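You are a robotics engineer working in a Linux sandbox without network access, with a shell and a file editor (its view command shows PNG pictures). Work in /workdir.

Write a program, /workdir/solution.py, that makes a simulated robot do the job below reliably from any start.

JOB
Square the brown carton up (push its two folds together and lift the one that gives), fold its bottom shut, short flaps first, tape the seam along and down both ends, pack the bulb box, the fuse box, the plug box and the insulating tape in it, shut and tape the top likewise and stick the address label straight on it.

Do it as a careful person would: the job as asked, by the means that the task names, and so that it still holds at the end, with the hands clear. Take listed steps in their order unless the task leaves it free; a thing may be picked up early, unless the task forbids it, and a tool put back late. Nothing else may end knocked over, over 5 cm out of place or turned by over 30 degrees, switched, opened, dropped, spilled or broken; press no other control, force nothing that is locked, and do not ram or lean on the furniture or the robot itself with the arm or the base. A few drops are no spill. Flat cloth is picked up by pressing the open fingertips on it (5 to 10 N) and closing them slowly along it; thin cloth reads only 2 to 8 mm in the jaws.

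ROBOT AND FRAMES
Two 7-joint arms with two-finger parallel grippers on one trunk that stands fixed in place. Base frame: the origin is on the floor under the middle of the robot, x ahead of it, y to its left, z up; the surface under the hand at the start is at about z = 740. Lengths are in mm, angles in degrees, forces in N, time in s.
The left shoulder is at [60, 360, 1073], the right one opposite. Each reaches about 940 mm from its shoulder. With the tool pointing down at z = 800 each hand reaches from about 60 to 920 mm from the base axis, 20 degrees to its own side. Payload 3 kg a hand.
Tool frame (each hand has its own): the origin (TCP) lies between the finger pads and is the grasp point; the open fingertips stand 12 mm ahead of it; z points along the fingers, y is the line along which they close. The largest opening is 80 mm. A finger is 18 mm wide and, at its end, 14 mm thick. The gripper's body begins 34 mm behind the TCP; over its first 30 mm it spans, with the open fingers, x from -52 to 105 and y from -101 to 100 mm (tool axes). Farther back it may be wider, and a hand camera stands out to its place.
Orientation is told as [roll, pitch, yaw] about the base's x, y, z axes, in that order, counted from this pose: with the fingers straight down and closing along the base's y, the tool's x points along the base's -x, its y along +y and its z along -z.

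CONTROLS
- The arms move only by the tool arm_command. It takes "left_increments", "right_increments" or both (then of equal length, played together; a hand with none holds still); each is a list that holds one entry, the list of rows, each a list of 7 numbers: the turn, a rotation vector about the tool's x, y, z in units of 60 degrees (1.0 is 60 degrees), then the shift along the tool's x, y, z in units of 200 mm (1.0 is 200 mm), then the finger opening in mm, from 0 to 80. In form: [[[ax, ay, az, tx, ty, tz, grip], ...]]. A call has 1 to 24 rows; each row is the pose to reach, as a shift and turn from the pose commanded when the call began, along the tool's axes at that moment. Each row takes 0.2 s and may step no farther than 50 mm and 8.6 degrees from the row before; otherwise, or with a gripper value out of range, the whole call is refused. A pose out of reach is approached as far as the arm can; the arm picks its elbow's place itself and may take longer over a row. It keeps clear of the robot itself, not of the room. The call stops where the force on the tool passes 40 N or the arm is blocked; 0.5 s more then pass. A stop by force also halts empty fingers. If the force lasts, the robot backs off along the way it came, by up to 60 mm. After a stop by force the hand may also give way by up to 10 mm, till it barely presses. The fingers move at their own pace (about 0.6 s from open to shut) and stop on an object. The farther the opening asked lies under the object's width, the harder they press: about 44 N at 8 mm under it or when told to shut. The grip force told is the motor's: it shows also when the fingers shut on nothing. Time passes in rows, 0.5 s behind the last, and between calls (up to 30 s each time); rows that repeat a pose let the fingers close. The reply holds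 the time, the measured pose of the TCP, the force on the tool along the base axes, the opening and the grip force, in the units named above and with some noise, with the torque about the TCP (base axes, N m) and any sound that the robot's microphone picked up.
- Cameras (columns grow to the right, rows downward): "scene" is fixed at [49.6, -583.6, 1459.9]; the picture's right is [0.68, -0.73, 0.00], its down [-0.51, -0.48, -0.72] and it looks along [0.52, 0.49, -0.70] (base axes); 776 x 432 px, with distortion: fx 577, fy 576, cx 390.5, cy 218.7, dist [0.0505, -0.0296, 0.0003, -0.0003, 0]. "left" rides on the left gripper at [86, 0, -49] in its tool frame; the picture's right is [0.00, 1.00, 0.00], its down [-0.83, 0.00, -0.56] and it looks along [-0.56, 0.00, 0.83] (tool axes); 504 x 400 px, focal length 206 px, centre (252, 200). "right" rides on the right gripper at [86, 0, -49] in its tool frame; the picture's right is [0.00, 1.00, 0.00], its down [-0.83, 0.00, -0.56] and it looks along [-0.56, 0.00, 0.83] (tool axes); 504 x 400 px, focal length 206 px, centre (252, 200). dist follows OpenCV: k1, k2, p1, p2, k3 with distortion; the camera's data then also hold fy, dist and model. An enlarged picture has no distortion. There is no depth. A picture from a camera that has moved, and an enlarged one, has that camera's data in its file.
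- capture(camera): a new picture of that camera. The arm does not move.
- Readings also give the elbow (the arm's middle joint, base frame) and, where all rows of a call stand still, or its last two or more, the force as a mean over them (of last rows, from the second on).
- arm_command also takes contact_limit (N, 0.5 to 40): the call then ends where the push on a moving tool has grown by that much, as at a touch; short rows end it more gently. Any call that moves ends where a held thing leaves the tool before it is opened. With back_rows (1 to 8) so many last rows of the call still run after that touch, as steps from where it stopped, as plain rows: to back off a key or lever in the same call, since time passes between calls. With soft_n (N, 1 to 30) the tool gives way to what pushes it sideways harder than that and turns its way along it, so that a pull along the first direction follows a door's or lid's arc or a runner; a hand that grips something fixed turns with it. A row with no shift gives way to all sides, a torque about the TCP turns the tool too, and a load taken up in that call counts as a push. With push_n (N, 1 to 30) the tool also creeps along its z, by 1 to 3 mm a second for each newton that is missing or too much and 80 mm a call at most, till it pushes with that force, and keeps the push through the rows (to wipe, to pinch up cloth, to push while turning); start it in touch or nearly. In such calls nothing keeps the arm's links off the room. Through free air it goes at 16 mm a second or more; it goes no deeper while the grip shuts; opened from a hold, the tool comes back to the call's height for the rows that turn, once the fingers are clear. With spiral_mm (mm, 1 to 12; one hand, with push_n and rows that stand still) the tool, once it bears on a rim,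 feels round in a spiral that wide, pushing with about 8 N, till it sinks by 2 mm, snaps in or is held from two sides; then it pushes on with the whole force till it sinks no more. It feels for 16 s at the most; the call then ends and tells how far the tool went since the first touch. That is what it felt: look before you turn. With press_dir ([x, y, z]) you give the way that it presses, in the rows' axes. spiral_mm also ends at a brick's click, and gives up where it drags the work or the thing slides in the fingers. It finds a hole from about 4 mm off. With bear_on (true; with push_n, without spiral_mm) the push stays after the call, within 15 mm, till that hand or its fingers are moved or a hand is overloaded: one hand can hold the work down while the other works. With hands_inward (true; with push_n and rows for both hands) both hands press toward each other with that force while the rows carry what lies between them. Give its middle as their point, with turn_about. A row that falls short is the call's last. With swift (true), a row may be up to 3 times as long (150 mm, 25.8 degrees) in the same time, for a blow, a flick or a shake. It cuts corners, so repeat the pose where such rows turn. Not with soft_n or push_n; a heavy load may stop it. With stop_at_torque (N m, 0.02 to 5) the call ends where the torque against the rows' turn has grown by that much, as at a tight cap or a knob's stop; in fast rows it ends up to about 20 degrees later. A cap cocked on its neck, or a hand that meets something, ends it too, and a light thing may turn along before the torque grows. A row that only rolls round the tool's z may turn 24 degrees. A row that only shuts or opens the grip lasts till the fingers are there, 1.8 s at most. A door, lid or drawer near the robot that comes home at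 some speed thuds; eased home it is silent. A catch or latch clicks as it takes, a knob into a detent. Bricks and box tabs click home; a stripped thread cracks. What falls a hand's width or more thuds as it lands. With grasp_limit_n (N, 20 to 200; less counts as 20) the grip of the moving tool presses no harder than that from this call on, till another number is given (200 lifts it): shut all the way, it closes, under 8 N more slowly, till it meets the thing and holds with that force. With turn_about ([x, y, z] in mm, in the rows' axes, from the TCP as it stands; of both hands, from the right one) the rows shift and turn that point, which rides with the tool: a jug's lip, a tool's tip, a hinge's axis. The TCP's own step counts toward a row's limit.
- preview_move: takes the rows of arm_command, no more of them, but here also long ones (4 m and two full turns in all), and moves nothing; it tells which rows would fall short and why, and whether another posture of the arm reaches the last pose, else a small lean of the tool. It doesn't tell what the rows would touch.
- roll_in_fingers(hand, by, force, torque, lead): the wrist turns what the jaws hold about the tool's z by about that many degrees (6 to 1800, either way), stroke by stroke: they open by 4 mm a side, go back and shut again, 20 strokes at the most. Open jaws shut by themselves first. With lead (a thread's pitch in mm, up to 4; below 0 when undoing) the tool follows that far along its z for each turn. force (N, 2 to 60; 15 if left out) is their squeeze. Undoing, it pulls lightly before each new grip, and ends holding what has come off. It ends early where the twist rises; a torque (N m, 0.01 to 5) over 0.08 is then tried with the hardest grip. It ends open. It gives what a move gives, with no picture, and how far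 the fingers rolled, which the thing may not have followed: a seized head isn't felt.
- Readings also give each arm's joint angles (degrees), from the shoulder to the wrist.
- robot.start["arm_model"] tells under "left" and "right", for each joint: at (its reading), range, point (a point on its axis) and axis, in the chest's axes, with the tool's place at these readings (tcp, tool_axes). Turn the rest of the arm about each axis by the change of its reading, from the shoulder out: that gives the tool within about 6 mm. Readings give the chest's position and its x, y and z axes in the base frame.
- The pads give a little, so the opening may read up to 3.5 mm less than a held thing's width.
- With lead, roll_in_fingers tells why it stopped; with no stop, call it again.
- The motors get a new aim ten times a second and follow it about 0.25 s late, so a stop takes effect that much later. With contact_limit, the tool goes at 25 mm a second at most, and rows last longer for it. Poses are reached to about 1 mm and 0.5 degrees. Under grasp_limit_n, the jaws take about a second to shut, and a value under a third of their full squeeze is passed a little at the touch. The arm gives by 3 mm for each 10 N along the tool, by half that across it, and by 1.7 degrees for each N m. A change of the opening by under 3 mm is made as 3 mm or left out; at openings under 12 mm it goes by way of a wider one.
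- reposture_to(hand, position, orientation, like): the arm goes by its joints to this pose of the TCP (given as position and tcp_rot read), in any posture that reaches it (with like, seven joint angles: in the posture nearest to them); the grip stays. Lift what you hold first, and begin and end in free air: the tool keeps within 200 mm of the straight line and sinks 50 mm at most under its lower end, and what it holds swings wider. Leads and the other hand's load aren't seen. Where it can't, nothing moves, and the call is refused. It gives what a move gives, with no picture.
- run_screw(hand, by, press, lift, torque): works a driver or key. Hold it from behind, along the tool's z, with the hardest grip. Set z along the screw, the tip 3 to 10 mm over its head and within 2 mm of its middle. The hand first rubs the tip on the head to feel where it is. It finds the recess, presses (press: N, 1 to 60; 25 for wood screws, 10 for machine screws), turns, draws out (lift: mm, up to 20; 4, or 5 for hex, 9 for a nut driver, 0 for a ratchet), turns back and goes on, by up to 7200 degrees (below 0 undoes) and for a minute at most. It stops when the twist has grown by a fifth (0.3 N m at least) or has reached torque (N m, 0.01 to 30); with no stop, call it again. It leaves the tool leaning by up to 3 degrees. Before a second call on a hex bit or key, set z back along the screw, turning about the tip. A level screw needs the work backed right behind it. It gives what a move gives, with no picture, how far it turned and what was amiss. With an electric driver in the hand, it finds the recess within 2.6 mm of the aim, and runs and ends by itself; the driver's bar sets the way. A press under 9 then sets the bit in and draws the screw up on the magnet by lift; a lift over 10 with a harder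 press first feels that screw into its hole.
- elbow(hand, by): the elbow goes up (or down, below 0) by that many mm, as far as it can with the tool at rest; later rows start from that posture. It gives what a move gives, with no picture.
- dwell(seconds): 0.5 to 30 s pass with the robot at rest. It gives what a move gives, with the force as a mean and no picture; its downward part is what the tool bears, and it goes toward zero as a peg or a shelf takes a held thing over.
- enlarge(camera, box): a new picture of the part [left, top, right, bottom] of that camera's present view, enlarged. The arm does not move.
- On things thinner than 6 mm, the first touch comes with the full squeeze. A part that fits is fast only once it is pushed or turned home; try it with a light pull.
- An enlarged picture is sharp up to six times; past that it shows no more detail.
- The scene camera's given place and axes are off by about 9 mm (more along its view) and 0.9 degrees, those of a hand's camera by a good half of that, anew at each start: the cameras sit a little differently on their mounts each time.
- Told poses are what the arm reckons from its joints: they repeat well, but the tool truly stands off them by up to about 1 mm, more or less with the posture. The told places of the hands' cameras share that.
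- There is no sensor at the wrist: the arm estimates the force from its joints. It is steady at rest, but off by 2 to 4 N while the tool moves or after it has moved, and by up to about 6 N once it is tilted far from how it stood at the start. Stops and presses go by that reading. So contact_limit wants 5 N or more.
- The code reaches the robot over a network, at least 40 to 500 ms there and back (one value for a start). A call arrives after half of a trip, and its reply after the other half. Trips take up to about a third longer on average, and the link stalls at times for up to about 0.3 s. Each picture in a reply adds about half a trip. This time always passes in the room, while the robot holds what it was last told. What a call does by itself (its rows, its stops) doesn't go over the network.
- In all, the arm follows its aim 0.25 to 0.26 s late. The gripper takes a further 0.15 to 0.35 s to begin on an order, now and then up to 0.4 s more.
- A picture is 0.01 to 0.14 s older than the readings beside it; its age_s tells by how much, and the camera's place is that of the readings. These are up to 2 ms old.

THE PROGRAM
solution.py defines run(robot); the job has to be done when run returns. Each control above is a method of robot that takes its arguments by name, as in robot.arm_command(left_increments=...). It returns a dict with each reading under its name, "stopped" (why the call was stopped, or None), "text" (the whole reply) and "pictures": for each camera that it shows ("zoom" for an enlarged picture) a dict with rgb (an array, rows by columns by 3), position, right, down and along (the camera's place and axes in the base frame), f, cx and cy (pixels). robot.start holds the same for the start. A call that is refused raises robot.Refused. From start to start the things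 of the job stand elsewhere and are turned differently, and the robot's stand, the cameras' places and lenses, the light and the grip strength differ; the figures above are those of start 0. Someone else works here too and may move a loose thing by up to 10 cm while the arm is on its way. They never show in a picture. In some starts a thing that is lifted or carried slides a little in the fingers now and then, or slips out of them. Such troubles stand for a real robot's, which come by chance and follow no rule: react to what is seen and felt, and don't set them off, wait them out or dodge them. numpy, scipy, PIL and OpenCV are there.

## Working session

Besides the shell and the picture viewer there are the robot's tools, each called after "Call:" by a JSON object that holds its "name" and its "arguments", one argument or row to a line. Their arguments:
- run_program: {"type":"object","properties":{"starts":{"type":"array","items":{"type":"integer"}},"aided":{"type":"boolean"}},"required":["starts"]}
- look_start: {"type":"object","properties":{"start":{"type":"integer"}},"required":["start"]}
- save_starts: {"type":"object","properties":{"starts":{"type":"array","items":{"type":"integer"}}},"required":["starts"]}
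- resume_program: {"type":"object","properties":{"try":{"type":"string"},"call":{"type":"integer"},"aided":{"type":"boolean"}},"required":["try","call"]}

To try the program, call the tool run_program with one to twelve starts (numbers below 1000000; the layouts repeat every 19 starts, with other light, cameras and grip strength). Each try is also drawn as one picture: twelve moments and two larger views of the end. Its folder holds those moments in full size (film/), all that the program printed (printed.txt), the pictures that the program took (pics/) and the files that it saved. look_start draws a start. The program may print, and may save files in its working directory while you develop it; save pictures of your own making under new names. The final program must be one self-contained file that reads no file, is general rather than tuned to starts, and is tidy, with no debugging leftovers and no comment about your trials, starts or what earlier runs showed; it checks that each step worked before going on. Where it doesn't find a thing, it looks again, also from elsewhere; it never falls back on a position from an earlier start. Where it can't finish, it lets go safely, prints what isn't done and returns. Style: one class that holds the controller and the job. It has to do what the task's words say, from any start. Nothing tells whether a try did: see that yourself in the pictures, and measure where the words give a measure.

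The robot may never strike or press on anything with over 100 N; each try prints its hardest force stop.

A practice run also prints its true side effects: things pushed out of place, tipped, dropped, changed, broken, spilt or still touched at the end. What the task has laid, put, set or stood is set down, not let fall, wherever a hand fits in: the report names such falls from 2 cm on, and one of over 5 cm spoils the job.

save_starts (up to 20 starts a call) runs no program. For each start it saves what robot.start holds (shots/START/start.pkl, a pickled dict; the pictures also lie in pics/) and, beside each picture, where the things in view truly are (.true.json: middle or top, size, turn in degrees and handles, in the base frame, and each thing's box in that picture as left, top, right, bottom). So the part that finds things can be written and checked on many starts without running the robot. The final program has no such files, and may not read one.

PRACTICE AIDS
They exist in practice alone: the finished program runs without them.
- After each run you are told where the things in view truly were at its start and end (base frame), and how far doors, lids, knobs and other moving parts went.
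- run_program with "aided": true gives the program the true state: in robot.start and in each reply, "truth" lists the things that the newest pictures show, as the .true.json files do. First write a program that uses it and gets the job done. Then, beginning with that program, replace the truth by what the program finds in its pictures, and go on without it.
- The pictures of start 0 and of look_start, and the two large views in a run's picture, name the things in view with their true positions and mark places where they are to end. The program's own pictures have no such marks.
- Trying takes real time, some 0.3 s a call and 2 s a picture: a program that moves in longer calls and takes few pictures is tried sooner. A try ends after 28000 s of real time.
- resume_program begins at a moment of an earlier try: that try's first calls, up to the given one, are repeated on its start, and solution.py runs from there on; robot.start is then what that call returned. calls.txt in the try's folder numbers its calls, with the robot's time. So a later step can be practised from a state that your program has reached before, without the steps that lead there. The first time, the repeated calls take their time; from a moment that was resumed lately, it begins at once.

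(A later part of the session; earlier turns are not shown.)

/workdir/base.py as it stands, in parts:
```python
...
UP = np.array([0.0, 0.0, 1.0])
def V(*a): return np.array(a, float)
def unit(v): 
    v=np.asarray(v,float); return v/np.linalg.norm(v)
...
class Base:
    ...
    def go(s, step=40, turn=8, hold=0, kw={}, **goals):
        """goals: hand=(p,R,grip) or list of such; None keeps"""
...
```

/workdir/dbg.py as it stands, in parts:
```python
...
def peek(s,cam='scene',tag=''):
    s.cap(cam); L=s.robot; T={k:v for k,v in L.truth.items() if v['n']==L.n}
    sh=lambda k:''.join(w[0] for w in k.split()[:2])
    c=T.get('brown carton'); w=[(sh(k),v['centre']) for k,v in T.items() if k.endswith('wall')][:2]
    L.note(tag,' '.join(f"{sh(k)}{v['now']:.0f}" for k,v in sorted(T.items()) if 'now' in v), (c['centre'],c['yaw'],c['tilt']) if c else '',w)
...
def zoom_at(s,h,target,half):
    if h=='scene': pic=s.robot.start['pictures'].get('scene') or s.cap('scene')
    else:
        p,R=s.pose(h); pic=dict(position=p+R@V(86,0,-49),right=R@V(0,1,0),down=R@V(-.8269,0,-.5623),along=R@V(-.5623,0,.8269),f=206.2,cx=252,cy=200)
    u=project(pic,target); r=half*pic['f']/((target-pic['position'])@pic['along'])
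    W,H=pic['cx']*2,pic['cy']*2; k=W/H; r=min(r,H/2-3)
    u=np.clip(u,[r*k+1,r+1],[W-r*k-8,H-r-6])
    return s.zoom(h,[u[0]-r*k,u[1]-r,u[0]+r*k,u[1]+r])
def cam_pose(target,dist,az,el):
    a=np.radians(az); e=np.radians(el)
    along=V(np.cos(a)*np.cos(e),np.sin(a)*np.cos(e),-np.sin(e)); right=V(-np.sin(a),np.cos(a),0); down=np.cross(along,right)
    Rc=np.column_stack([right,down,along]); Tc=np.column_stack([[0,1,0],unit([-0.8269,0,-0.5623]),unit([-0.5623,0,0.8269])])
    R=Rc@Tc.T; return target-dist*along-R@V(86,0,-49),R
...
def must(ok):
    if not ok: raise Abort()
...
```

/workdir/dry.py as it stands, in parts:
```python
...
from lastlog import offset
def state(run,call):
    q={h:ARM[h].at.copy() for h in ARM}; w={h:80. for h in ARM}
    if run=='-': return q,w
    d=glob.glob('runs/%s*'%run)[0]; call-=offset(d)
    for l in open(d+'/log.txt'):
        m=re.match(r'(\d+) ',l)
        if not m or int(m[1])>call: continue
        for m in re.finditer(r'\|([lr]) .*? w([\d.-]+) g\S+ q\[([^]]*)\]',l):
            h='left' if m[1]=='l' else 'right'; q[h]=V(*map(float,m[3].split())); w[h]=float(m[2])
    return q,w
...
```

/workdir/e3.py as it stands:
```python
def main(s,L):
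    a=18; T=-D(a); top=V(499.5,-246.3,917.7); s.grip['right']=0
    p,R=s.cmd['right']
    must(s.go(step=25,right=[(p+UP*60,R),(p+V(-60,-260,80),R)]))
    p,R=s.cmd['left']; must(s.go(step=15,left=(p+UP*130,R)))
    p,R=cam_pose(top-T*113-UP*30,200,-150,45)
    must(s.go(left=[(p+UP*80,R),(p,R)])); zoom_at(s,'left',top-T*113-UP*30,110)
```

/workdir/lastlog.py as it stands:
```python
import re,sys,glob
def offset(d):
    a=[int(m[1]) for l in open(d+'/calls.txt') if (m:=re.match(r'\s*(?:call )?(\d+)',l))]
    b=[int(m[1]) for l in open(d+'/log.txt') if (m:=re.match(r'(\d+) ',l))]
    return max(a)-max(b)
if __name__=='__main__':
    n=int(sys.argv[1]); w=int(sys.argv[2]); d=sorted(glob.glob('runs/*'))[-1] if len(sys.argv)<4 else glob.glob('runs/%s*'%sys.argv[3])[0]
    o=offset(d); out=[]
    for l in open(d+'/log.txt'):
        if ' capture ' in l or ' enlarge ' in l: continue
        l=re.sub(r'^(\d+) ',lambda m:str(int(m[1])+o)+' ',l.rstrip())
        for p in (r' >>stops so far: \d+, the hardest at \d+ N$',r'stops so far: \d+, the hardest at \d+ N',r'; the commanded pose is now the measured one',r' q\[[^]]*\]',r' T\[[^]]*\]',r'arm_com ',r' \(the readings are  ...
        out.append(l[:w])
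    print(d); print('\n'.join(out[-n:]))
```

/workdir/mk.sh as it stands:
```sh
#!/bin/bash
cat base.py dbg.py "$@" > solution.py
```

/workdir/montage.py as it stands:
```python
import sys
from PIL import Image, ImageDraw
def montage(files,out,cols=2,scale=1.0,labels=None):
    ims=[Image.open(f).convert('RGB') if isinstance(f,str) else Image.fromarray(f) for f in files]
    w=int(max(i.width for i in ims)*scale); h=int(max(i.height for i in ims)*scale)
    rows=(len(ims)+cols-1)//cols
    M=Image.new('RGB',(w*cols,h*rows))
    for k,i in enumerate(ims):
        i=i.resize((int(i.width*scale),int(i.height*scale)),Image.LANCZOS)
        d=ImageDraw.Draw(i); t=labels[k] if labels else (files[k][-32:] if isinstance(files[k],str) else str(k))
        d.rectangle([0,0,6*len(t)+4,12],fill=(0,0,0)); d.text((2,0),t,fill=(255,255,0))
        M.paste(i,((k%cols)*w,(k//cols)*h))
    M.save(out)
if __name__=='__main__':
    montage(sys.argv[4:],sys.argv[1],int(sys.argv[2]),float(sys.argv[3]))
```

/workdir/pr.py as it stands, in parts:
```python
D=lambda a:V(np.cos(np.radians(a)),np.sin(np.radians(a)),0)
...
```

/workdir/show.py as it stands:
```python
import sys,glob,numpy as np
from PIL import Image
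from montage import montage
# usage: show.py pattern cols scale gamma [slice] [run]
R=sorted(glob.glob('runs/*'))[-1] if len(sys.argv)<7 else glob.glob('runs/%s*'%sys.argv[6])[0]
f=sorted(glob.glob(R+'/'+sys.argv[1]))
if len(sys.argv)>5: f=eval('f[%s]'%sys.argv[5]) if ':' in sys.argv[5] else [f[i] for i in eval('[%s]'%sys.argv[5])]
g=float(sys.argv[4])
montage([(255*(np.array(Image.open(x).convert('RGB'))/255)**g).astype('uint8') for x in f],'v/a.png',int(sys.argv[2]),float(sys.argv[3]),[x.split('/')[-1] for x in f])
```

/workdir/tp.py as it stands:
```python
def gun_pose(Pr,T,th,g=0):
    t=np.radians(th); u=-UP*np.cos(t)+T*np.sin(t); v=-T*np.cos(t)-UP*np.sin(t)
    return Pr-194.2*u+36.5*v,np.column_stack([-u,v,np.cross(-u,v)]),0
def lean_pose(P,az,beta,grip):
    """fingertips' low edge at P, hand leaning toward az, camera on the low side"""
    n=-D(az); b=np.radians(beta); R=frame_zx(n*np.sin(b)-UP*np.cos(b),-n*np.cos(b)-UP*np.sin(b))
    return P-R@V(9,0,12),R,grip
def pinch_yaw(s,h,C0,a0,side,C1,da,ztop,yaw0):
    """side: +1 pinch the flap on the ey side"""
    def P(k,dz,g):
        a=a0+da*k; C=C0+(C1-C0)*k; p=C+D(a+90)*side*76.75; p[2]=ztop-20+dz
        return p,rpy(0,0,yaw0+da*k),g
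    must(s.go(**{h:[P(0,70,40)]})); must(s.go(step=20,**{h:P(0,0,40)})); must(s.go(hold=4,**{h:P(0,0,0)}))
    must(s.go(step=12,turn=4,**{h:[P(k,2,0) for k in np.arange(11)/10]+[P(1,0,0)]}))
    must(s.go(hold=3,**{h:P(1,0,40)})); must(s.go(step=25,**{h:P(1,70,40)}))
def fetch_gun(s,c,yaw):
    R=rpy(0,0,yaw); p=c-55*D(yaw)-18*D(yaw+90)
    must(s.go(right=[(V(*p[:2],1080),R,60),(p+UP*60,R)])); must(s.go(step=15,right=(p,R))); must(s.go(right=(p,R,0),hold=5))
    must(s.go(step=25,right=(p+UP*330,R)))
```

```bash
cd /workdir && sed -i 's/200,-150,45/190,-118,48/' e3.py && python3 - <<'EOF'
import re
s=open('dry.py').read()
s=s.replace("""    d=glob.glob('runs/%s*'%run)[0]; call-=offset(d)
""","""    d=glob.glob('runs/%s*'%run)[0]; call-=offset(d)
    if PARENT: q,w=state(*PARENT.pop())
""").replace("def state(run,call):","import os\nPARENT=[(x.split(':')[0],int(x.split(':')[1])) for x in os.environ.get('PAR','').split()]\ndef state(run,call):")
open('dry.py','w').write(s)
EOF
./mk.sh pr.py tp.py e3.py; PAR=035:104 python3 dry.py 037 118 all | cut -c1-150 | head -8
```

```text
1 gap 169 | r [ 645. -433. 1251.] [ -86.   77. -158.] err 0 marg 27(j7) clear (148, 'leaflet') q[-51  40  39  69  57 122  90]
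2 gap 196 | l [ 464. -260. 1072.] [ -0. -29. -35.] err 0 marg 59(j6) clear (203, 'table') q[ 42  23  19  96 -29  38  42]
3 gap 191 | l [ 624. -180.  992.] [   0.   -8. -118.] err 0 marg 33(j4) clear (103, 'box file') q[ 24  54  34  55 -20  74 -68]
dry ok 4 calls 9 s
```

Call:
{"name": "resume_program", "arguments": {
  "try": "runs/037_start15",
  "call": 118,
  "aided": true
}}

```text
start 15: the program ran to its end; ended at 405 s after 4 calls; force stops 0; side effects: tape gun is still touched; picture: runs/038_start15/film.png
truly, at the start (base frame, mm): brown carton middle [427.0, -180.0, 742.0], turned -83.0 degrees; bulb box middle [330.0, 7.0, 760.0], turned -36.0 degrees; brown carton inside top [383.0, -186.0, 818.0], turned -83.0 degrees; fuse box middle [395.0, 105.0, 752.0], turned -99.0 degrees; plug box middle [560.0, 116.0, 760.0], turned -168.0 degrees; insulating tape middle [430.0, 17.0, 749.0], turned 88.0 degrees; address label middle [575.0, -6.0, 815.0], turned -111.0 degrees; label feeder middle [599.0, -15.0, 777.0], turned -111.0 degrees; brown carton back top flap middle [533.0, -319.0, 751.0], turned to 0.0 degrees (shut 90.0, open 0.0); brown carton back wall middle [445.0, -329.0, 751.0], turned to 178.0 degrees (shut 90.0, open 0.0); box file middle [813.0, 65.0, 890.0], turned -88.0 degrees; brown carton right top flap middle [533.0, -354.0, 744.0], turned to -0.0 degrees (shut 90.0, open 0.0); brown carton right wall middle [449.0, -364.0, 744.0], turned to 2.0 degrees (shut 90.0, open 0.0); brown carton back bottom flap middle [356.0, -340.0, 751.0], turned to 0.0 degrees (shut 90.0, open 0.0); brown carton right bottom flap middle [364.0, -374.0, 744.0], turned to -0.0 degrees (shut 90.0, open 0.0); brown carton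 front top flap middle [515.0, -170.0, 742.0], turned to 0.0 degrees (shut 90.0, open 0.0)
truly, at the end (base frame, mm): brown carton middle [478.0, -171.0, 866.0], turned -163.0 degrees; bulb box middle [330.0, 7.0, 760.0], turned -36.0 degrees; brown carton inside top [501.0, -244.0, 911.0], turned -163.0 degrees; fuse box middle [395.0, 105.0, 752.0], turned -99.0 degrees; plug box middle [560.0, 116.0, 760.0], turned -168.0 degrees; insulating tape middle [430.0, 17.0, 749.0], turned 88.0 degrees; address label middle [575.0, -6.0, 815.0], turned -111.0 degrees; red tape gun middle [647.0, -439.0, 1188.0], turned -162.0 degrees; brown carton left bottom flap middle [569.0, -223.0, 913.0], turned to 90.0 degrees (shut 90.0, open 0.0); brown carton left wall middle [606.0, -212.0, 866.0], turned to 88.7 degrees (shut 90.0, open 0.0); brown carton front bottom flap middle [487.0, -200.0, 940.0], turned to 53.1 degrees (shut 90.0, open 0.0); brown carton back bottom flap middle [511.0, -290.0, 940.0], turned to 53.0 degrees (shut 90.0, open 0.0); brown carton left top flap middle [607.0, -212.0, 782.0], turned to -1.3 degrees (shut 90.0, open 0.0); brown carton back wall middle [520.0, -319.0, 866.0], turned to 91.3 degrees (shut 90.0, open 0.0); brown carton right bottom flap middle [429.0, -267.0, 912.0], turned to 91.1 degrees (shut 90.0, open 0.0); brown carton front top flap middle [478.0, -172.0, 778.0], turned to 1.3 degrees (shut 90.0, open 0.0)
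truly, parts that move: brown carton back top flap turns from 90 (shut) to 0 (open) degrees: 0 at the start, 0 to 0.9 on the way, 0.4 at the end; brown carton back wall turns from 90 (shut) to 0 (open) degrees: 178 at the start, 91.3 to 178 on the way, 91.3 at the end; brown carton right top flap turns from 90 (shut) to 0 (open) degrees: -0 at the start, -0 to 1.4 on the way, 1.3 at the end; brown carton right wall turns from 90 (shut) to 0 (open) degrees: 2 at the start, 2 to 88.7 on the way, 88.7 at the end; brown carton back bottom flap turns from 90 (shut) to 0 (open) degrees: 0 at the start, 0 to 89.9 on the way, 53 at the end; brown carton right bottom flap turns from 90 (shut) to 0 (open) degrees: -0 at the start, -0 to 91.2 on the way, 91.1 at the end; brown carton front top flap turns from 90 (shut) to 0 (open) degrees: 0 at the start, 0 to 1.3 on the way, 1.3 at the end; brown carton left bottom flap turns from 90 (shut) to 0 (open) degrees: 90 at the start, 90 to 90 on the way, 90 at the end
```

```bash
cd /workdir && cat $(ls -d runs/* | tail -1)/log.txt | sed 's/stops so far.*//' | cut -c1-260;  python3 show.py 'pics/*zoom.png' 1 2 0.6
```

```text
1 arm_com t398.6   |r [643.6 -440.0 1245.7] [-89.7 75.0 -161.8] F[-2.0 0.6 -5.4] T[0.03 0.0 -0.39] w22.1 g33 q[-65 53 67 71 39 111 98] >>heard: snap / 
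2 arm_com t401.0   |l [454.2 -263.1 1059.4] [0.2 -27.7 -35.9] F[0.9 0.5 -0.2] T[0.01 -0.19 0.13] w79.8 g0 q[42 23 18 97 -29 37 42] >>
3 arm_com t404.3   |l [625.1 -178.5 988.2] [0.0 -7.5 -118.1] F[-0.6 0.3 -0.3] T[-0.03 -0.07 0.05] w79.8 g0 q[23 54 33 55 -20 74 -67] >>
4 enlarge tNone {'camera': 'left', 'box': [np.float64(100.13442014341953), np.float64(85.05296294670639), np.float64(402.7604876478197), np.float64(325.2323816009922)]} 
```

View /workdir/v/a.png

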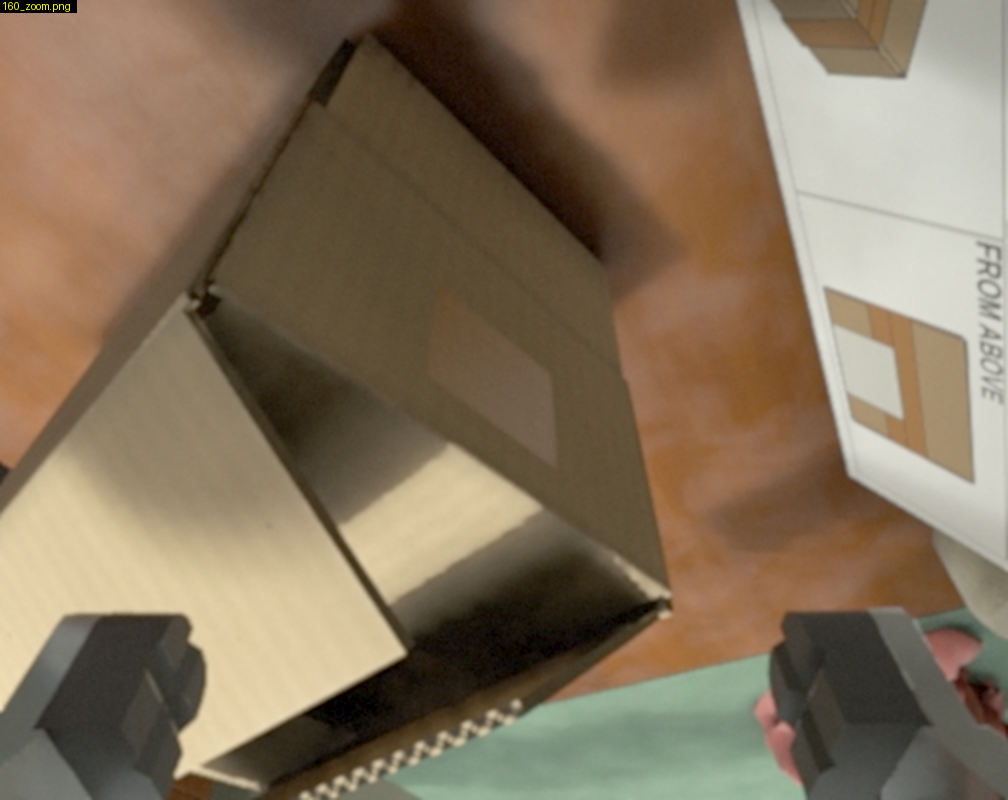

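```bash
cd /workdir
cat >> tp.py <<'EOF'
def press_pose(top,T,s,z,al,th,N):
    """roller on the point s along / z above the top's middle, surface normal al degrees from up toward T"""
    a=np.radians(al); n=UP*np.cos(a)+T*np.sin(a); P=top+T*s+UP*z+12*n
    e=unit(P-gun_pose(P,T,th)[0]); d=N*(0.4*(n@e)*e+2.0*(n-(n@e)*e))
    return gun_pose(P-d,T,th)
EOF
cat > e3.py <<'EOF'
def main(s,L):
    a=18; T=-D(a); top=V(499.5,-246.3,917.7); s.grip['right']=0
    G=lambda x,z,th:gun_pose(top+T*x+UP*z,T,th); Q=lambda *r:press_pose(top,T,*r)
    th=15
    must(s.go(step=15,right=[G(-140,40,th),G(-135,-55,th)]))
    must(s.go(step=3,right=Q(-113.5,-55,-90,th,8),hold=3))
    must(s.go(step=5,right=Q(-113.5,-8,-90,th,8),hold=2))
    must(s.go(step=3,right=G(-110,12,th),hold=2))
    must(s.go(step=12,turn=4,right=G(-104,11.5,-11),hold=2))
    must(s.go(step=2,right=Q(-104,0,0,-11,12),hold=2))
    must(s.go(step=6,right=Q(-60,0,0,-11,12),hold=2))
    H=lambda x,dz,az:lean_pose(top+T*x+UP*dz,a+az,28,80)
    must(s.go(step=5,left=H(50,20,126),hold=2)); peek(s,'scene','released')
    p,R,g=H(0,60,100); must(s.go(left=(p+D(a+90)*150,R)))
    for x,t in((0,-20),(50,-35),(100,-50)): must(s.go(step=10,turn=3,right=Q(x,0,0,t,12 if t>-30 else 7),hold=2))
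    must(s.go(left=H(-60,50,80))); must(s.go(step=6,left=H(-60,-3,80),hold=2)); peek(s,'scene','held')
    must(s.go(step=4,turn=3,right=[Q(111,0,0,-58,5)]+[Q(111+2.5*k,-3*k,90*k,-58,5) for k in(.25,.5,.75,1)],hold=2))
    must(s.go(step=3,right=Q(113.5,-10,90,-58,7),hold=2))
    must(s.go(step=5,right=Q(113.5,-55,90,-58,7),hold=2)); peek(s,'scene','end')
    for t in(-50,-44,-38,-32,-26): must(s.go(step=8,turn=2,right=Q(113.5,-55,90,t,6),hold=2))
    must(s.go(step=8,right=G(150,-40,-26))); must(s.go(step=15,right=G(150,60,-26)))
    peek(s,'scene','off')
EOF
./mk.sh pr.py tp.py e3.py; python3 dry.py 035 104 all | cut -c1-150
```

```text
1 gap 130 | r [ 709. -178. 1041.] [ -90.   75. -162.] err 0 marg 32(j7) clear (17, 'leaflet') q[-32  54  44  81  51  89  76]
2 gap 117 | r [ 687. -185. 1046.] [ -90.   75. -162.] err 0 marg 43(j7) clear (19, 'leaflet') q[-34  48  42  87  54  90  73]
3 gap 119 | r [ 687. -185. 1093.] [ -90.   75. -162.] err 0 marg 43(j7) clear (40, 'leaflet') q[-34  44  41  87  57  92  76]
4 gap 140 | r [ 685. -186. 1108.] [ -90.   75. -162.] err 0 marg 42(j7) clear (68, 'leaflet') q[-34  42  41  87  58  93  77]
5 gap 71 | r [ 597. -215. 1127.] [90. 79. 18.] err 0 marg 46(j7) clear (89, 'leaflet') q[-47  26  45 108  63  98  44]
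6 gap 68 | r [ 597. -215. 1122.] [90. 79. 18.] err 0 marg 66(j4) clear (159, 'leaflet') q[-46  26  45 108  62  97  44]
7 gap 51 | r [ 555. -228. 1122.] [90. 79. 18.] err 0 marg 58(j4) clear (163, 'leaflet') q[-51  19  46 116  64 101  40]
8 gap 48 | l [ 454. -263.  953.] [ -0. -28. -36.] err 0 marg 58(j6) clear (192, 'table') q[ 46  32  13 100 -38  27  51]
10 gap 58 | l [ 454. -106.  993.] [ -0. -28. -62.] err 0 marg 42(j4) clear (169, 'box file') q[  1  12  48 132  -6  13 -11]
11 gap 111 | r [ 466. -257. 1119.] [90. 70. 18.] err 0 marg 43(j4) clear (202, 'leaflet') q[-59   2  44 131  65 112  22]
12 gap 118 | r [ 370. -288. 1105.] [90. 55. 18.] err 0 marg 29(j4) clear (259, 'roll') q[-63 -12  38 145  60 123  -3]
13 gap 147 | r [ 280. -318. 1075.] [90. 40. 18.] err 0 marg 18(j4) clear (246, 'handle') q[-65 -19  31 156  47 126 -30]
14 gap 160 | l [ 557. -230.  983.] [  0. -28. -82.] err 0 marg 49(j6) clear (161, 'box file') q[ 14  43  42  90 -18  34 -27]
15 gap 160 | l [ 557. -230.  930.] [  0. -28. -82.] err 0 marg 52(j2) clear (120, 'label feeder') q[ 16  47  39  91 -20  29 -27]
17 gap 175 | r [ 247. -328. 1053.] [90. 32. 18.] err 0 marg 14(j4) clear (219, 'table') q[-68 -18  30 160  41 124 -43]
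18 gap 190 | r [ 249. -328. 1047.] [90. 32. 18.] err 0 marg 14(j4) clear (214, 'table') q[-69 -17  31 160  41 123 -43]
19 gap 184 | r [ 249. -328. 1002.] [90. 32. 18.] err 0 marg 14(j4) clear (169, 'table') q[-70  -8  34 160  39 113 -45]
21 gap 170 | r [ 269. -321. 1020.] [90. 40. 18.] err 0 marg 14(j4) clear (174, 'table') q[-70 -10  36 158  43 116 -35]
22 gap 158 | r [ 285. -316. 1032.] [90. 46. 18.] err 0 marg 16(j4) clear (195, 'handle') q[-70 -11  38 156  46 118 -26]
23 gap 144 | r [ 303. -310. 1042.] [90. 52. 18.] err 0 marg 18(j4) clear (208, 'handle') q[-69 -11  40 154  49 119 -18]
24 gap 128 | r [ 322. -304. 1050.] [90. 58. 18.] err 0 marg 20(j4) clear (217, 'handle') q[-69 -10  41 152  52 119 -10]
25 gap 112 | r [ 341. -298. 1056.] [90. 64. 18.] err 0 marg 23(j4) clear (217, 'roll') q[-69  -8  43 150  54 118  -1]
26 gap 117 | r [ 307. -309. 1068.] [90. 64. 18.] err 0 marg 21(j4) clear (221, 'roll') q[-70 -15  40 153  51 124  -4]
27 gap 144 | r [ 307. -309. 1168.] [90. 64. 18.] err 0 marg 21(j4) clear (253, 'roll') q[-69 -29  33 148  56 141   5]
dry ok 28 calls 55 s
```

Call:
{"name": "resume_program", "arguments": {
  "try": "runs/035_start15",
  "call": 104,
  "aided": true
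}}

```text
start 15: the program ran to its end; ended at 422 s after 28 calls; force stops 0; side effects: parcel front bottom is still touched; tape gun is still touched; picture: runs/039_start15/film.png
truly, at the start (base frame, mm): brown carton middle [427.0, -180.0, 742.0], turned -83.0 degrees; bulb box middle [330.0, 7.0, 760.0], turned -36.0 degrees; brown carton inside top [383.0, -186.0, 818.0], turned -83.0 degrees; fuse box middle [395.0, 105.0, 752.0], turned -99.0 degrees; plug box middle [560.0, 116.0, 760.0], turned -168.0 degrees; insulating tape middle [430.0, 17.0, 749.0], turned 88.0 degrees; address label middle [575.0, -6.0, 815.0], turned -111.0 degrees; label feeder middle [599.0, -15.0, 777.0], turned -111.0 degrees; brown carton back top flap middle [533.0, -319.0, 751.0], turned to 0.0 degrees (shut 90.0, open 0.0); brown carton back wall middle [445.0, -329.0, 751.0], turned to 178.0 degrees (shut 90.0, open 0.0); box file middle [813.0, 65.0, 890.0], turned -88.0 degrees; brown carton right top flap middle [533.0, -354.0, 744.0], turned to -0.0 degrees (shut 90.0, open 0.0); brown carton right wall middle [449.0, -364.0, 744.0], turned to 2.0 degrees (shut 90.0, open 0.0); brown carton back bottom flap middle [356.0, -340.0, 751.0], turned to 0.0 degrees (shut 90.0, open 0.0); brown carton right bottom flap middle [364.0, -374.0, 744.0], turned to -0.0 degrees (shut 90.0, open 0.0); brown carton front top flap middle [515.0, -170.0, 742.0], turned to 0.0 degrees (shut 90.0, open 0.0)
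truly, at the end (base frame, mm): brown carton middle [474.0, -171.0, 866.0], turned -161.0 degrees; bulb box middle [330.0, 7.0, 760.0], turned -36.0 degrees; brown carton inside top [498.0, -244.0, 911.0], turned -161.0 degrees; fuse box middle [395.0, 105.0, 752.0], turned -99.0 degrees; plug box middle [560.0, 116.0, 760.0], turned -168.0 degrees; insulating tape middle [430.0, 17.0, 749.0], turned 88.0 degrees; address label middle [575.0, -6.0, 815.0], turned -111.0 degrees; brown carton left bottom flap middle [566.0, -220.0, 913.0], turned to 91.0 degrees (shut 90.0, open 0.0); brown carton back bottom flap middle [507.0, -282.0, 917.0], turned to 90.4 degrees (shut 90.0, open 0.0); brown carton front bottom flap middle [486.0, -207.0, 917.0], turned to 90.4 degrees (shut 90.0, open 0.0); red tape gun middle [342.0, -296.0, 1125.0], turned 19.0 degrees; brown carton back wall middle [519.0, -318.0, 866.0], turned to 91.5 degrees (shut 90.0, open 0.0); brown carton left top flap middle [603.0, -208.0, 782.0], turned to -1.3 degrees (shut 90.0, open 0.0); brown carton back top flap middle [519.0, -317.0, 778.0], turned to 1.5 degrees (shut 90.0, open 0.0); brown carton front top flap middle [474.0, -172.0, 778.0], turned to 1.3 degrees (shut 90.0, open 0.0); brown carton right wall middle [391.0, -280.0, 866.0], turned to 88.5 degrees (shut 90.0, open 0.0)
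truly, parts that move: brown carton back top flap turns from 90 (shut) to 0 (open) degrees: 0 at the start, -0.4 to 1.5 on the way, 1.5 at the end; brown carton back wall turns from 90 (shut) to 0 (open) degrees: 178 at the start, 91.3 to 178 on the way, 91.5 at the end; brown carton right top flap turns from 90 (shut) to 0 (open) degrees: -0 at the start, -0 to 1.4 on the way, 1.3 at the end; brown carton right wall turns from 90 (shut) to 0 (open) degrees: 2 at the start, 2 to 88.7 on the way, 88.5 at the end; brown carton back bottom flap turns from 90 (shut) to 0 (open) degrees: 0 at the start, 0 to 90.4 on the way, 90.4 at the end; brown carton right bottom flap turns from 90 (shut) to 0 (open) degrees: -0 at the start, -0 to 91.4 on the way, 91.4 at the end; brown carton front top flap turns from 90 (shut) to 0 (open) degrees: 0 at the start, 0 to 3.3 on the way, 1.3 at the end; brown carton left bottom flap turns from 90 (shut) to 0 (open) degrees: 90 at the start, 90 to 91 on the way, 91 at the end
```

```bash
cd /workdir && cat $(ls -d runs/* | tail -1)/log.txt | sed 's/stops so far.*//' | cut -c1-260;  python3 show.py 'pics/*scene.png' 2 1 0.7
```

```text
1 arm_com t368.6   |r [709.1 -178.6 1040.2] [-89.3 74.9 -161.4] F[-0.8 0.8 -4.4] T[-0.11 0.17 -0.12] w22.1 g33 q[-41 63 60 82 36 81 82] >>
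2 arm_com t371.4   |r [688.3 -185.3 1046.5] [-88.9 76.6 -161.3] F[2.6 3.0 -5.3] T[0.34 -0.71 -0.44] w22.1 g33 q[-45 59 61 89 37 80 79] >>
3 arm_com t374.4   |r [688.9 -185.5 1093.2] [-88.7 76.4 -161.0] F[4.1 0.8 -6.1] T[0.23 -0.59 -0.2] w22.4 g33 q[-46 56 63 88 40 81 82] >>heard: rip, rip / 
4 arm_com t376.6   |r [685.6 -185.9 1107.7] [-89.1 75.3 -161.3] F[0.3 0.2 -4.1] T[0.09 -0.19 -0.3] w22.4 g32 q[-47 54 64 89 41 82 84] >>heard: rip / 
5 arm_com t379.2   |r [597.0 -213.4 1127.8] [89.7 78.6 17.5] F[0.6 -0.1 0.6] T[0.2 -0.33 -0.41] w22.1 g33 q[-68 47 76 110 42 79 54] >>
6 arm_com t380.9   |r [597.9 -213.9 1123.8] [90.6 77.6 18.2] F[3.8 2.1 -0.5] T[0.33 -0.76 -0.18] w22.1 g33 q[-67 48 76 110 42 79 53] >>
7 arm_com t383.5   |r [554.8 -226.4 1126.5] [89.2 77.8 17.2] F[1.7 1.5 9.9] T[0.01 -0.72 -0.03] w25.2 g33 q[-77 45 81 119 43 80 51] >>
8 arm_com t385.4   |l [453.8 -261.8 947.0] [0.2 -27.8 -35.9] F[-0.3 0.2 -0.6] T[0.14 -0.1 0.07] w79.8 g0 q[45 32 13 100 -38 26 51] >>
9 capture tNone {'camera': 'scene'} 
# released bb90 bt1 bw92 fb90 ft2 rb91 rt1 rw88 ([474.0, -169.0, 866.0], -161.0, 90) [('rw', [391.0, -279.0, 866.0]), ('bw', [520.0, -316.0, 866.0])]
10 arm_com t387.3   |l [453.5 -104.7 988.4] [-0.1 -27.7 -61.4] F[1.5 0.6 0.0] T[0.09 -0.01 -0.13] w79.8 g0 q[2 12 46 131 -6 13 -9] >>
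11 arm_com t390.4   |r [466.0 -256.5 1120.2] [89.9 69.7 17.8] F[-0.6 0.5 3.5] T[-0.08 -0.21 -0.12] w24.4 g33 q[-99 43 93 135 42 82 40] >>heard: rip, rip / 
12 arm_com t393.6   |r [370.0 -287.3 1105.1] [89.7 54.8 17.6] F[-1.2 1.3 1.1] T[0.03 -0.06 -0.17] w22.9 g33 q[-122 50 103 150 35 83 26] >>heard: rip, rip / 
13 arm_com t396.6   |r [279.3 -316.3 1075.6] [89.9 40.3 17.9] F[-0.8 1.1 -0.8] T[0.11 -0.04 -0.1] w22.9 g33 q[-142 59 103 162 22 88 14] >>heard: rip, rip / 
14 arm_com t398.3   |l [556.8 -228.4 976.8] [-0.6 -27.5 -81.5] F[0.3 1.5 -0.3] T[-0.08 0.02 -0.03] w79.8 g0 q[14 43 41 89 -17 33 -27] >>
15 arm_com t401.1   |l [557.5 -229.2 933.1] [-0.1 -28.2 -81.6] F[0.3 0.6 16.2] T[0.13 0.0 0.0] w79.6 g0 q[15 46 39 90 -18 28 -27] >>
16 capture tNone {'camera': 'scene'} 
# held bb90 bt2 bw92 fb90 ft2 lb91 lt-1 rb91 ([475.0, -170.0, 866.0], -161.0, 90) [('bw', [520.0, -317.0, 866.0])]
17 arm_com t404.9   |r [246.7 -326.7 1054.0] [89.9 31.0 18.0] F[-1.6 0.2 2.7] T[0.23 -0.61 -0.12] w22.6 g33 q[-148 61 99 166 15 91 5] >>
18 arm_com t406.4   |r [248.0 -326.0 1048.6] [90.0 30.5 18.1] F[-2.9 -0.8 3.2] T[0.35 -0.92 -0.18] w22.9 g33 q[-147 61 98 165 14 91 4] >>
19 arm_com t409.2   |r [248.7 -326.1 1003.8] [90.0 29.6 18.2] F[-2.3 -0.9 6.5] T[0.35 -1.5 -0.14] w28.3 g33 q[-141 58 88 165 9 87 -1] >>heard: rip / 
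20 capture tNone {'camera': 'scene'} 
# end bb90 bt1 bw92 fb90 ft2 lb91 lt-1 rb91 ([474.0, -170.0, 866.0], -161.0, 90) [('bw', [520.0, -317.0, 866.0])]
21 arm_com t411.4   |r [267.8 -319.7 1022.1] [90.0 37.4 18.2] F[-2.9 -0.8 6.8] T[0.3 -1.52 -0.37] w29.4 g33 q[-138 56 92 163 15 86 6] >>heard: rip / 
22 arm_com t413.2   |r [284.6 -314.2 1034.9] [90.1 42.7 18.1] F[-3.1 0.1 7.6] T[0.47 -1.65 -0.36] w29.9 g33 q[-135 55 95 162 19 85 11] >>heard: rip / 
23 arm_com t414.9   |r [302.6 -308.7 1045.2] [90.3 48.8 18.3] F[-3.8 0.3 9.6] T[0.44 -1.74 -0.26] w31.2 g33 q[-132 54 96 160 23 84 17] >>
24 arm_com t416.7   |r [320.7 -303.0 1054.0] [90.5 54.4 18.5] F[-3.9 -0.8 13.1] T[0.43 -2.1 -0.41] w32.8 g33 q[-128 52 97 157 26 83 22] >>heard: rip / 
25 arm_com t418.5   |r [335.8 -297.3 1060.8] [90.7 61.2 19.5] F[-20.2 -7.3 22.4] T[0.26 -1.62 -0.05] w35.1 g33 q[-124 50 97 155 29 84 28] >>
26 arm_com t420.2   |r [306.5 -307.3 1068.7] [90.1 63.7 18.1] F[-0.3 0.7 1.0] T[0.04 -0.36 -0.16] w35.1 g32 q[-135 51 102 159 28 87 31] >>heard: rip / 
27 arm_com t422.2   |r [306.3 -307.1 1168.3] [90.2 65.0 18.3] F[-0.5 0.2 -4.9] T[-0.12 0.31 -0.24] w22.6 g33 q[-142 58 118 156 36 92 46] >>heard: rip / 
28 capture tNone {'camera': 'scene'} 
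# off bb90 bt2 bw92 fb90 ft1 lb91 lt-1 rb91 ([474.0, -171.0, 866.0], -161.0, 90) [('bw', [519.0, -318.0, 866.0])]
```

View /workdir/v/a.png

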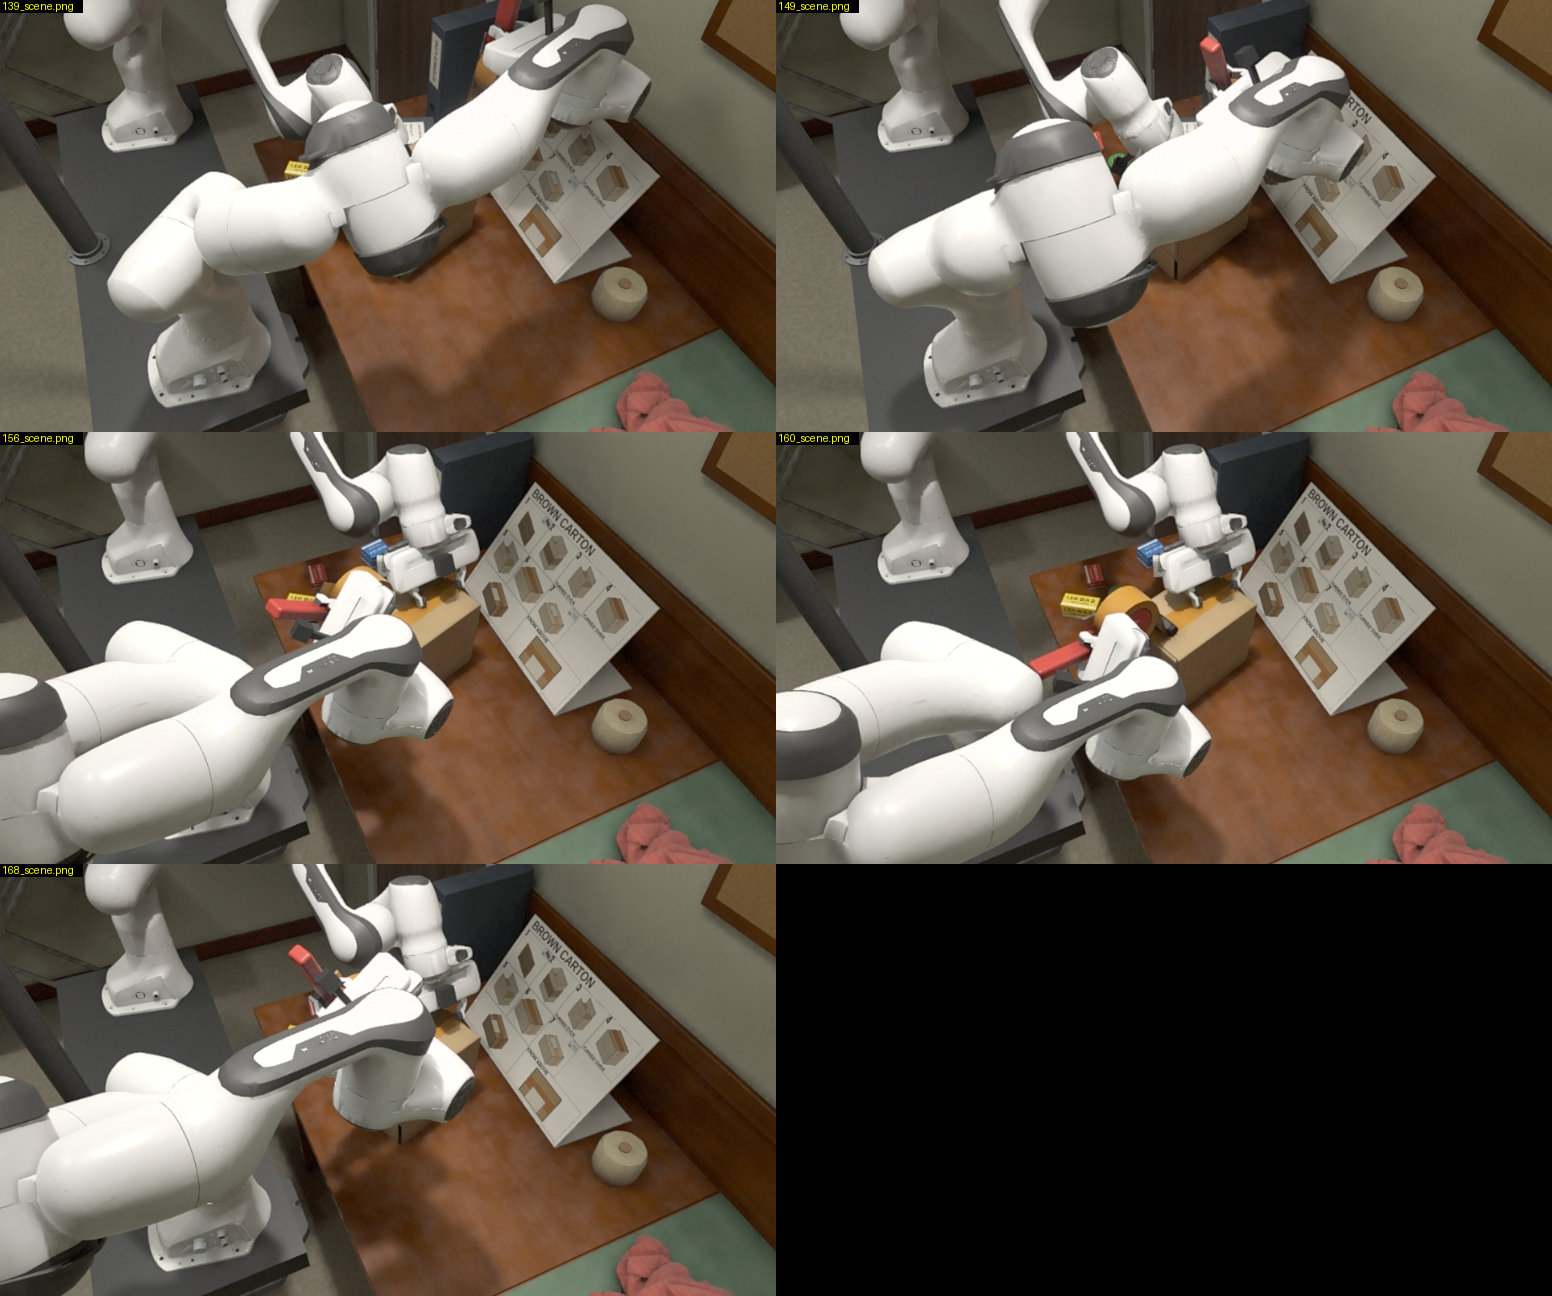

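```bash
cd /workdir && python3 - <<'EOF'
from PIL import Image
import numpy as np
from montage import montage
ims=[np.array(Image.open(f'runs/039_start15/pics/{n}_scene.png').convert('RGB').crop((270,110,510,260)).resize((960,600),Image.BICUBIC)) for n in (156,160)]
montage(ims,'v/a.png',2,0.8,['a','b'])
EOF
cat > e3.py <<'EOF'
def main(s,L):
    a=18; T=-D(a); top=V(499.5,-246.3,917.7); s.grip['right']=0
    p,R=s.cmd['right']
    for k in range(1,6): must(s.go(step=10,right=(p+V(0,0,30)*k,R)))
    must(s.go(step=25,right=[(p+V(100,-250,150),R)]))
    p,R=s.cmd['left']; must(s.go(step=15,left=(p+UP*130,R)))
    peek(s); zoom_at(s,'scene',top,140)
    p,R=cam_pose(top-T*113-UP*30,190,-118,48)
    must(s.go(left=[(p+UP*80,R),(p,R)])); zoom_at(s,'left',top-T*90-UP*20,110)
EOF
./mk.sh pr.py tp.py e3.py; PAR=035:104 python3 dry.py 039 131 all | cut -c1-150 | head -12
```

```text
1 gap 195 | r [ 308. -308. 1195.] [88. 65. 16.] err 0 marg 18(j4) clear (345, 'roll') q[-140   63  120  155   36   91   52]
2 gap 212 | r [ 308. -308. 1225.] [88. 65. 16.] err 0 marg 20(j4) clear (374, 'roll') q[-140   65  123  153   39   91   56]
3 gap 223 | r [ 308. -308. 1255.] [88. 65. 16.] err 0 marg 22(j4) clear (403, 'roll') q[-139   66  126  150   41   91   60]
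4 gap 237 | r [ 308. -308. 1285.] [88. 65. 16.] err 0 marg 25(j4) clear (432, 'handle') q[-138   67  128  148   43   91   64]
5 gap 252 | r [ 308. -308. 1315.] [88. 65. 16.] err 0 marg 27(j1) clear (433, 'table') q[-136   67  131  145   44   90   67]
6 gap 276 | r [ 408. -558. 1315.] [88. 65. 16.] err 0 marg 29(j1) clear (434, 'table') q[-114   53   95   97   36  123   64]
7 gap 353 | l [ 575. -223. 1078.] [  1. -30. -80.] err 0 marg 54(j2) clear (144, 'label feeder') q[ 12  37  44  85 -13  41 -27]
11 gap 358 | l [ 624. -180.  992.] [  -0.   -8. -118.] err 0 marg 33(j4) clear (103, 'box file') q[ 22  55  40  55 -25  75 -66]
dry ok 12 calls 13 s
```

View /workdir/v/a.png

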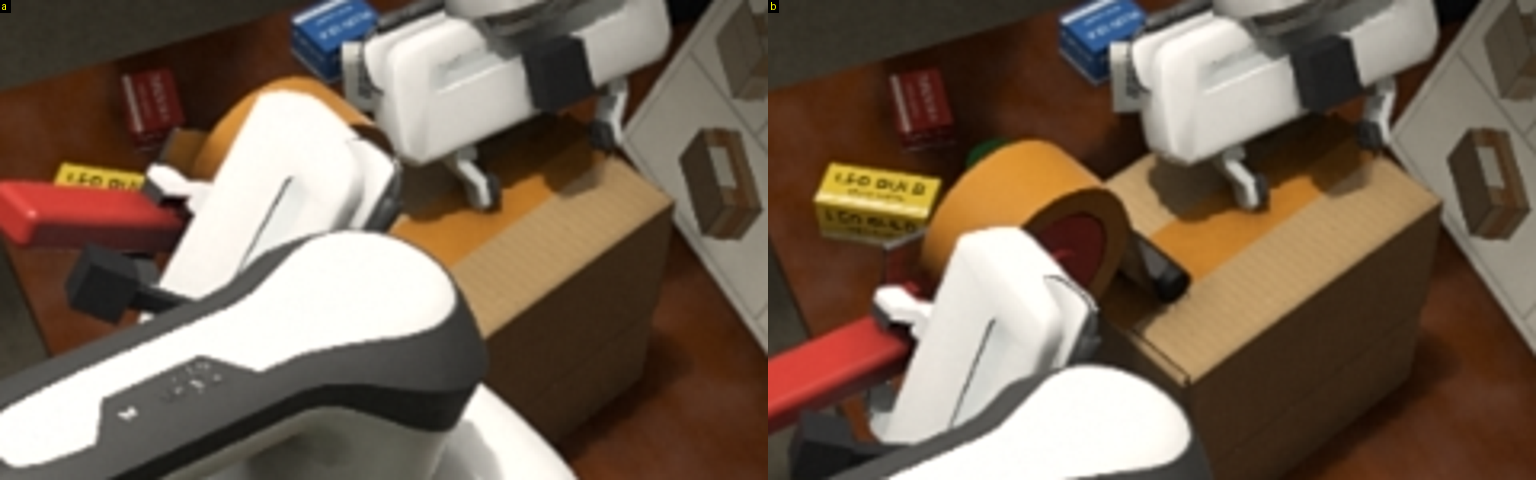

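```bash
cd /workdir && cat > e3.py <<'EOF'
def main(s,L):
    a=18; T=-D(a); top=V(499.5,-246.3,917.7); s.grip['right']=0
    G=lambda x,z,th:gun_pose(top+T*x+UP*z,T,th); Q=lambda *r:press_pose(top,T,*r)
    for x in(110,120,128,136,144): must(s.go(step=4,right=G(x,7,-50),hold=3))
    must(s.go(step=4,right=G(140,-8,-50),hold=3))
    for x in(130,125,120,115): must(s.go(step=4,right=G(x,-12,-50),hold=3))
    must(s.go(step=5,right=G(115,-60,-50),hold=2)); peek(s,'scene','end')
    for t in(-44,-38,-32,-26,-20): must(s.go(step=8,turn=2,right=G(115,-60,t),hold=2))
    must(s.go(step=8,right=G(150,-60,-20))); must(s.go(step=15,right=G(150,60,-20)))
    p,R=s.cmd['right']; must(s.go(step=25,right=[(p+V(50,-100,50),R)])); must(s.go(step=25,right=[(p+V(100,-250,150),R)]))
    p,R=s.cmd['left']; must(s.go(step=15,left=(p+UP*130,R)))
    peek(s,'scene','off');zoom_at(s,'scene',top,140)
    p,R=cam_pose(top-T*113-UP*30,190,-118,48)
    must(s.go(left=[(p+UP*80,R),(p,R)])); zoom_at(s,'left',top-T*90-UP*20,110)
    p,R=cam_pose(top+T*113-UP*30,200,-25,42)
    must(s.go(left=[(p+UP*100,R),(p,R)])); zoom_at(s,'left',top+T*90-UP*20,110)
EOF
./mk.sh pr.py tp.py e3.py; PAR=035:104 python3 dry.py 039 120 | cut -c1-150 | head -12
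```

```text
dry ok 29 calls 45 s
```

Call:
{"name": "resume_program", "arguments": {
  "try": "runs/039_start15",
  "call": 120,
  "aided": true
}}

```text
start 15: the program ran to its end; ended at 429 s after 17 calls; force stops 1, the hardest at 40 N; side effects: parcel back bottom is still touched; parcel front bottom is still touched; tape gun is still touched; picture: runs/040_start15/film.png
truly, at the start (base frame, mm): brown carton middle [427.0, -180.0, 742.0], turned -83.0 degrees; bulb box middle [330.0, 7.0, 760.0], turned -36.0 degrees; brown carton inside top [383.0, -186.0, 818.0], turned -83.0 degrees; fuse box middle [395.0, 105.0, 752.0], turned -99.0 degrees; plug box middle [560.0, 116.0, 760.0], turned -168.0 degrees; insulating tape middle [430.0, 17.0, 749.0], turned 88.0 degrees; address label middle [575.0, -6.0, 815.0], turned -111.0 degrees; label feeder middle [599.0, -15.0, 777.0], turned -111.0 degrees; brown carton back top flap middle [533.0, -319.0, 751.0], turned to 0.0 degrees (shut 90.0, open 0.0); brown carton back wall middle [445.0, -329.0, 751.0], turned to 178.0 degrees (shut 90.0, open 0.0); box file middle [813.0, 65.0, 890.0], turned -88.0 degrees; brown carton right top flap middle [533.0, -354.0, 744.0], turned to -0.0 degrees (shut 90.0, open 0.0); brown carton right wall middle [449.0, -364.0, 744.0], turned to 2.0 degrees (shut 90.0, open 0.0); brown carton back bottom flap middle [356.0, -340.0, 751.0], turned to 0.0 degrees (shut 90.0, open 0.0); brown carton right bottom flap middle [364.0, -374.0, 744.0], turned to -0.0 degrees (shut 90.0, open 0.0); brown carton front top flap middle [515.0, -170.0, 742.0], turned to 0.0 degrees (shut 90.0, open 0.0)
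truly, at the end (base frame, mm): brown carton middle [481.0, -168.0, 866.0], turned -161.0 degrees; bulb box middle [330.0, 7.0, 760.0], turned -36.0 degrees; brown carton inside top [506.0, -241.0, 911.0], turned -161.0 degrees; fuse box middle [395.0, 105.0, 752.0], turned -99.0 degrees; plug box middle [560.0, 116.0, 760.0], turned -168.0 degrees; insulating tape middle [430.0, 17.0, 749.0], turned 88.0 degrees; address label middle [575.0, -6.0, 815.0], turned -111.0 degrees; brown carton left bottom flap middle [573.0, -216.0, 913.0], turned to 90.7 degrees (shut 90.0, open 0.0); brown carton back bottom flap middle [515.0, -278.0, 917.0], turned to 90.4 degrees (shut 90.0, open 0.0); brown carton front bottom flap middle [493.0, -204.0, 917.0], turned to 90.3 degrees (shut 90.0, open 0.0); red tape gun middle [365.0, -289.0, 1008.0], turned 16.0 degrees; brown carton back wall middle [527.0, -314.0, 866.0], turned to 91.5 degrees (shut 90.0, open 0.0); brown carton left top flap middle [610.0, -205.0, 782.0], turned to -1.3 degrees (shut 90.0, open 0.0); brown carton back top flap middle [527.0, -314.0, 778.0], turned to 0.7 degrees (shut 90.0, open 0.0); brown carton front top flap middle [481.0, -169.0, 778.0], turned to 1.4 degrees (shut 90.0, open 0.0); brown carton right wall middle [398.0, -278.0, 866.0], turned to 88.5 degrees (shut 90.0, open 0.0)
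truly, parts that move: brown carton back top flap turns from 90 (shut) to 0 (open) degrees: 0 at the start, 0 to 1.5 on the way, 0.7 at the end; brown carton back wall turns from 90 (shut) to 0 (open) degrees: 178 at the start, 91.3 to 178 on the way, 91.5 at the end; brown carton right top flap turns from 90 (shut) to 0 (open) degrees: -0 at the start, -0 to 1.4 on the way, 1.3 at the end; brown carton right wall turns from 90 (shut) to 0 (open) degrees: 2 at the start, 2 to 88.7 on the way, 88.5 at the end; brown carton back bottom flap turns from 90 (shut) to 0 (open) degrees: 0 at the start, 0 to 90.4 on the way, 90.4 at the end; brown carton right bottom flap turns from 90 (shut) to 0 (open) degrees: -0 at the start, -0 to 91.2 on the way, 91.2 at the end; brown carton front top flap turns from 90 (shut) to 0 (open) degrees: 0 at the start, 0 to 2.1 on the way, 1.4 at the end; brown carton left bottom flap turns from 90 (shut) to 0 (open) degrees: 90 at the start, 90 to 90.7 on the way, 90.7 at the end
```

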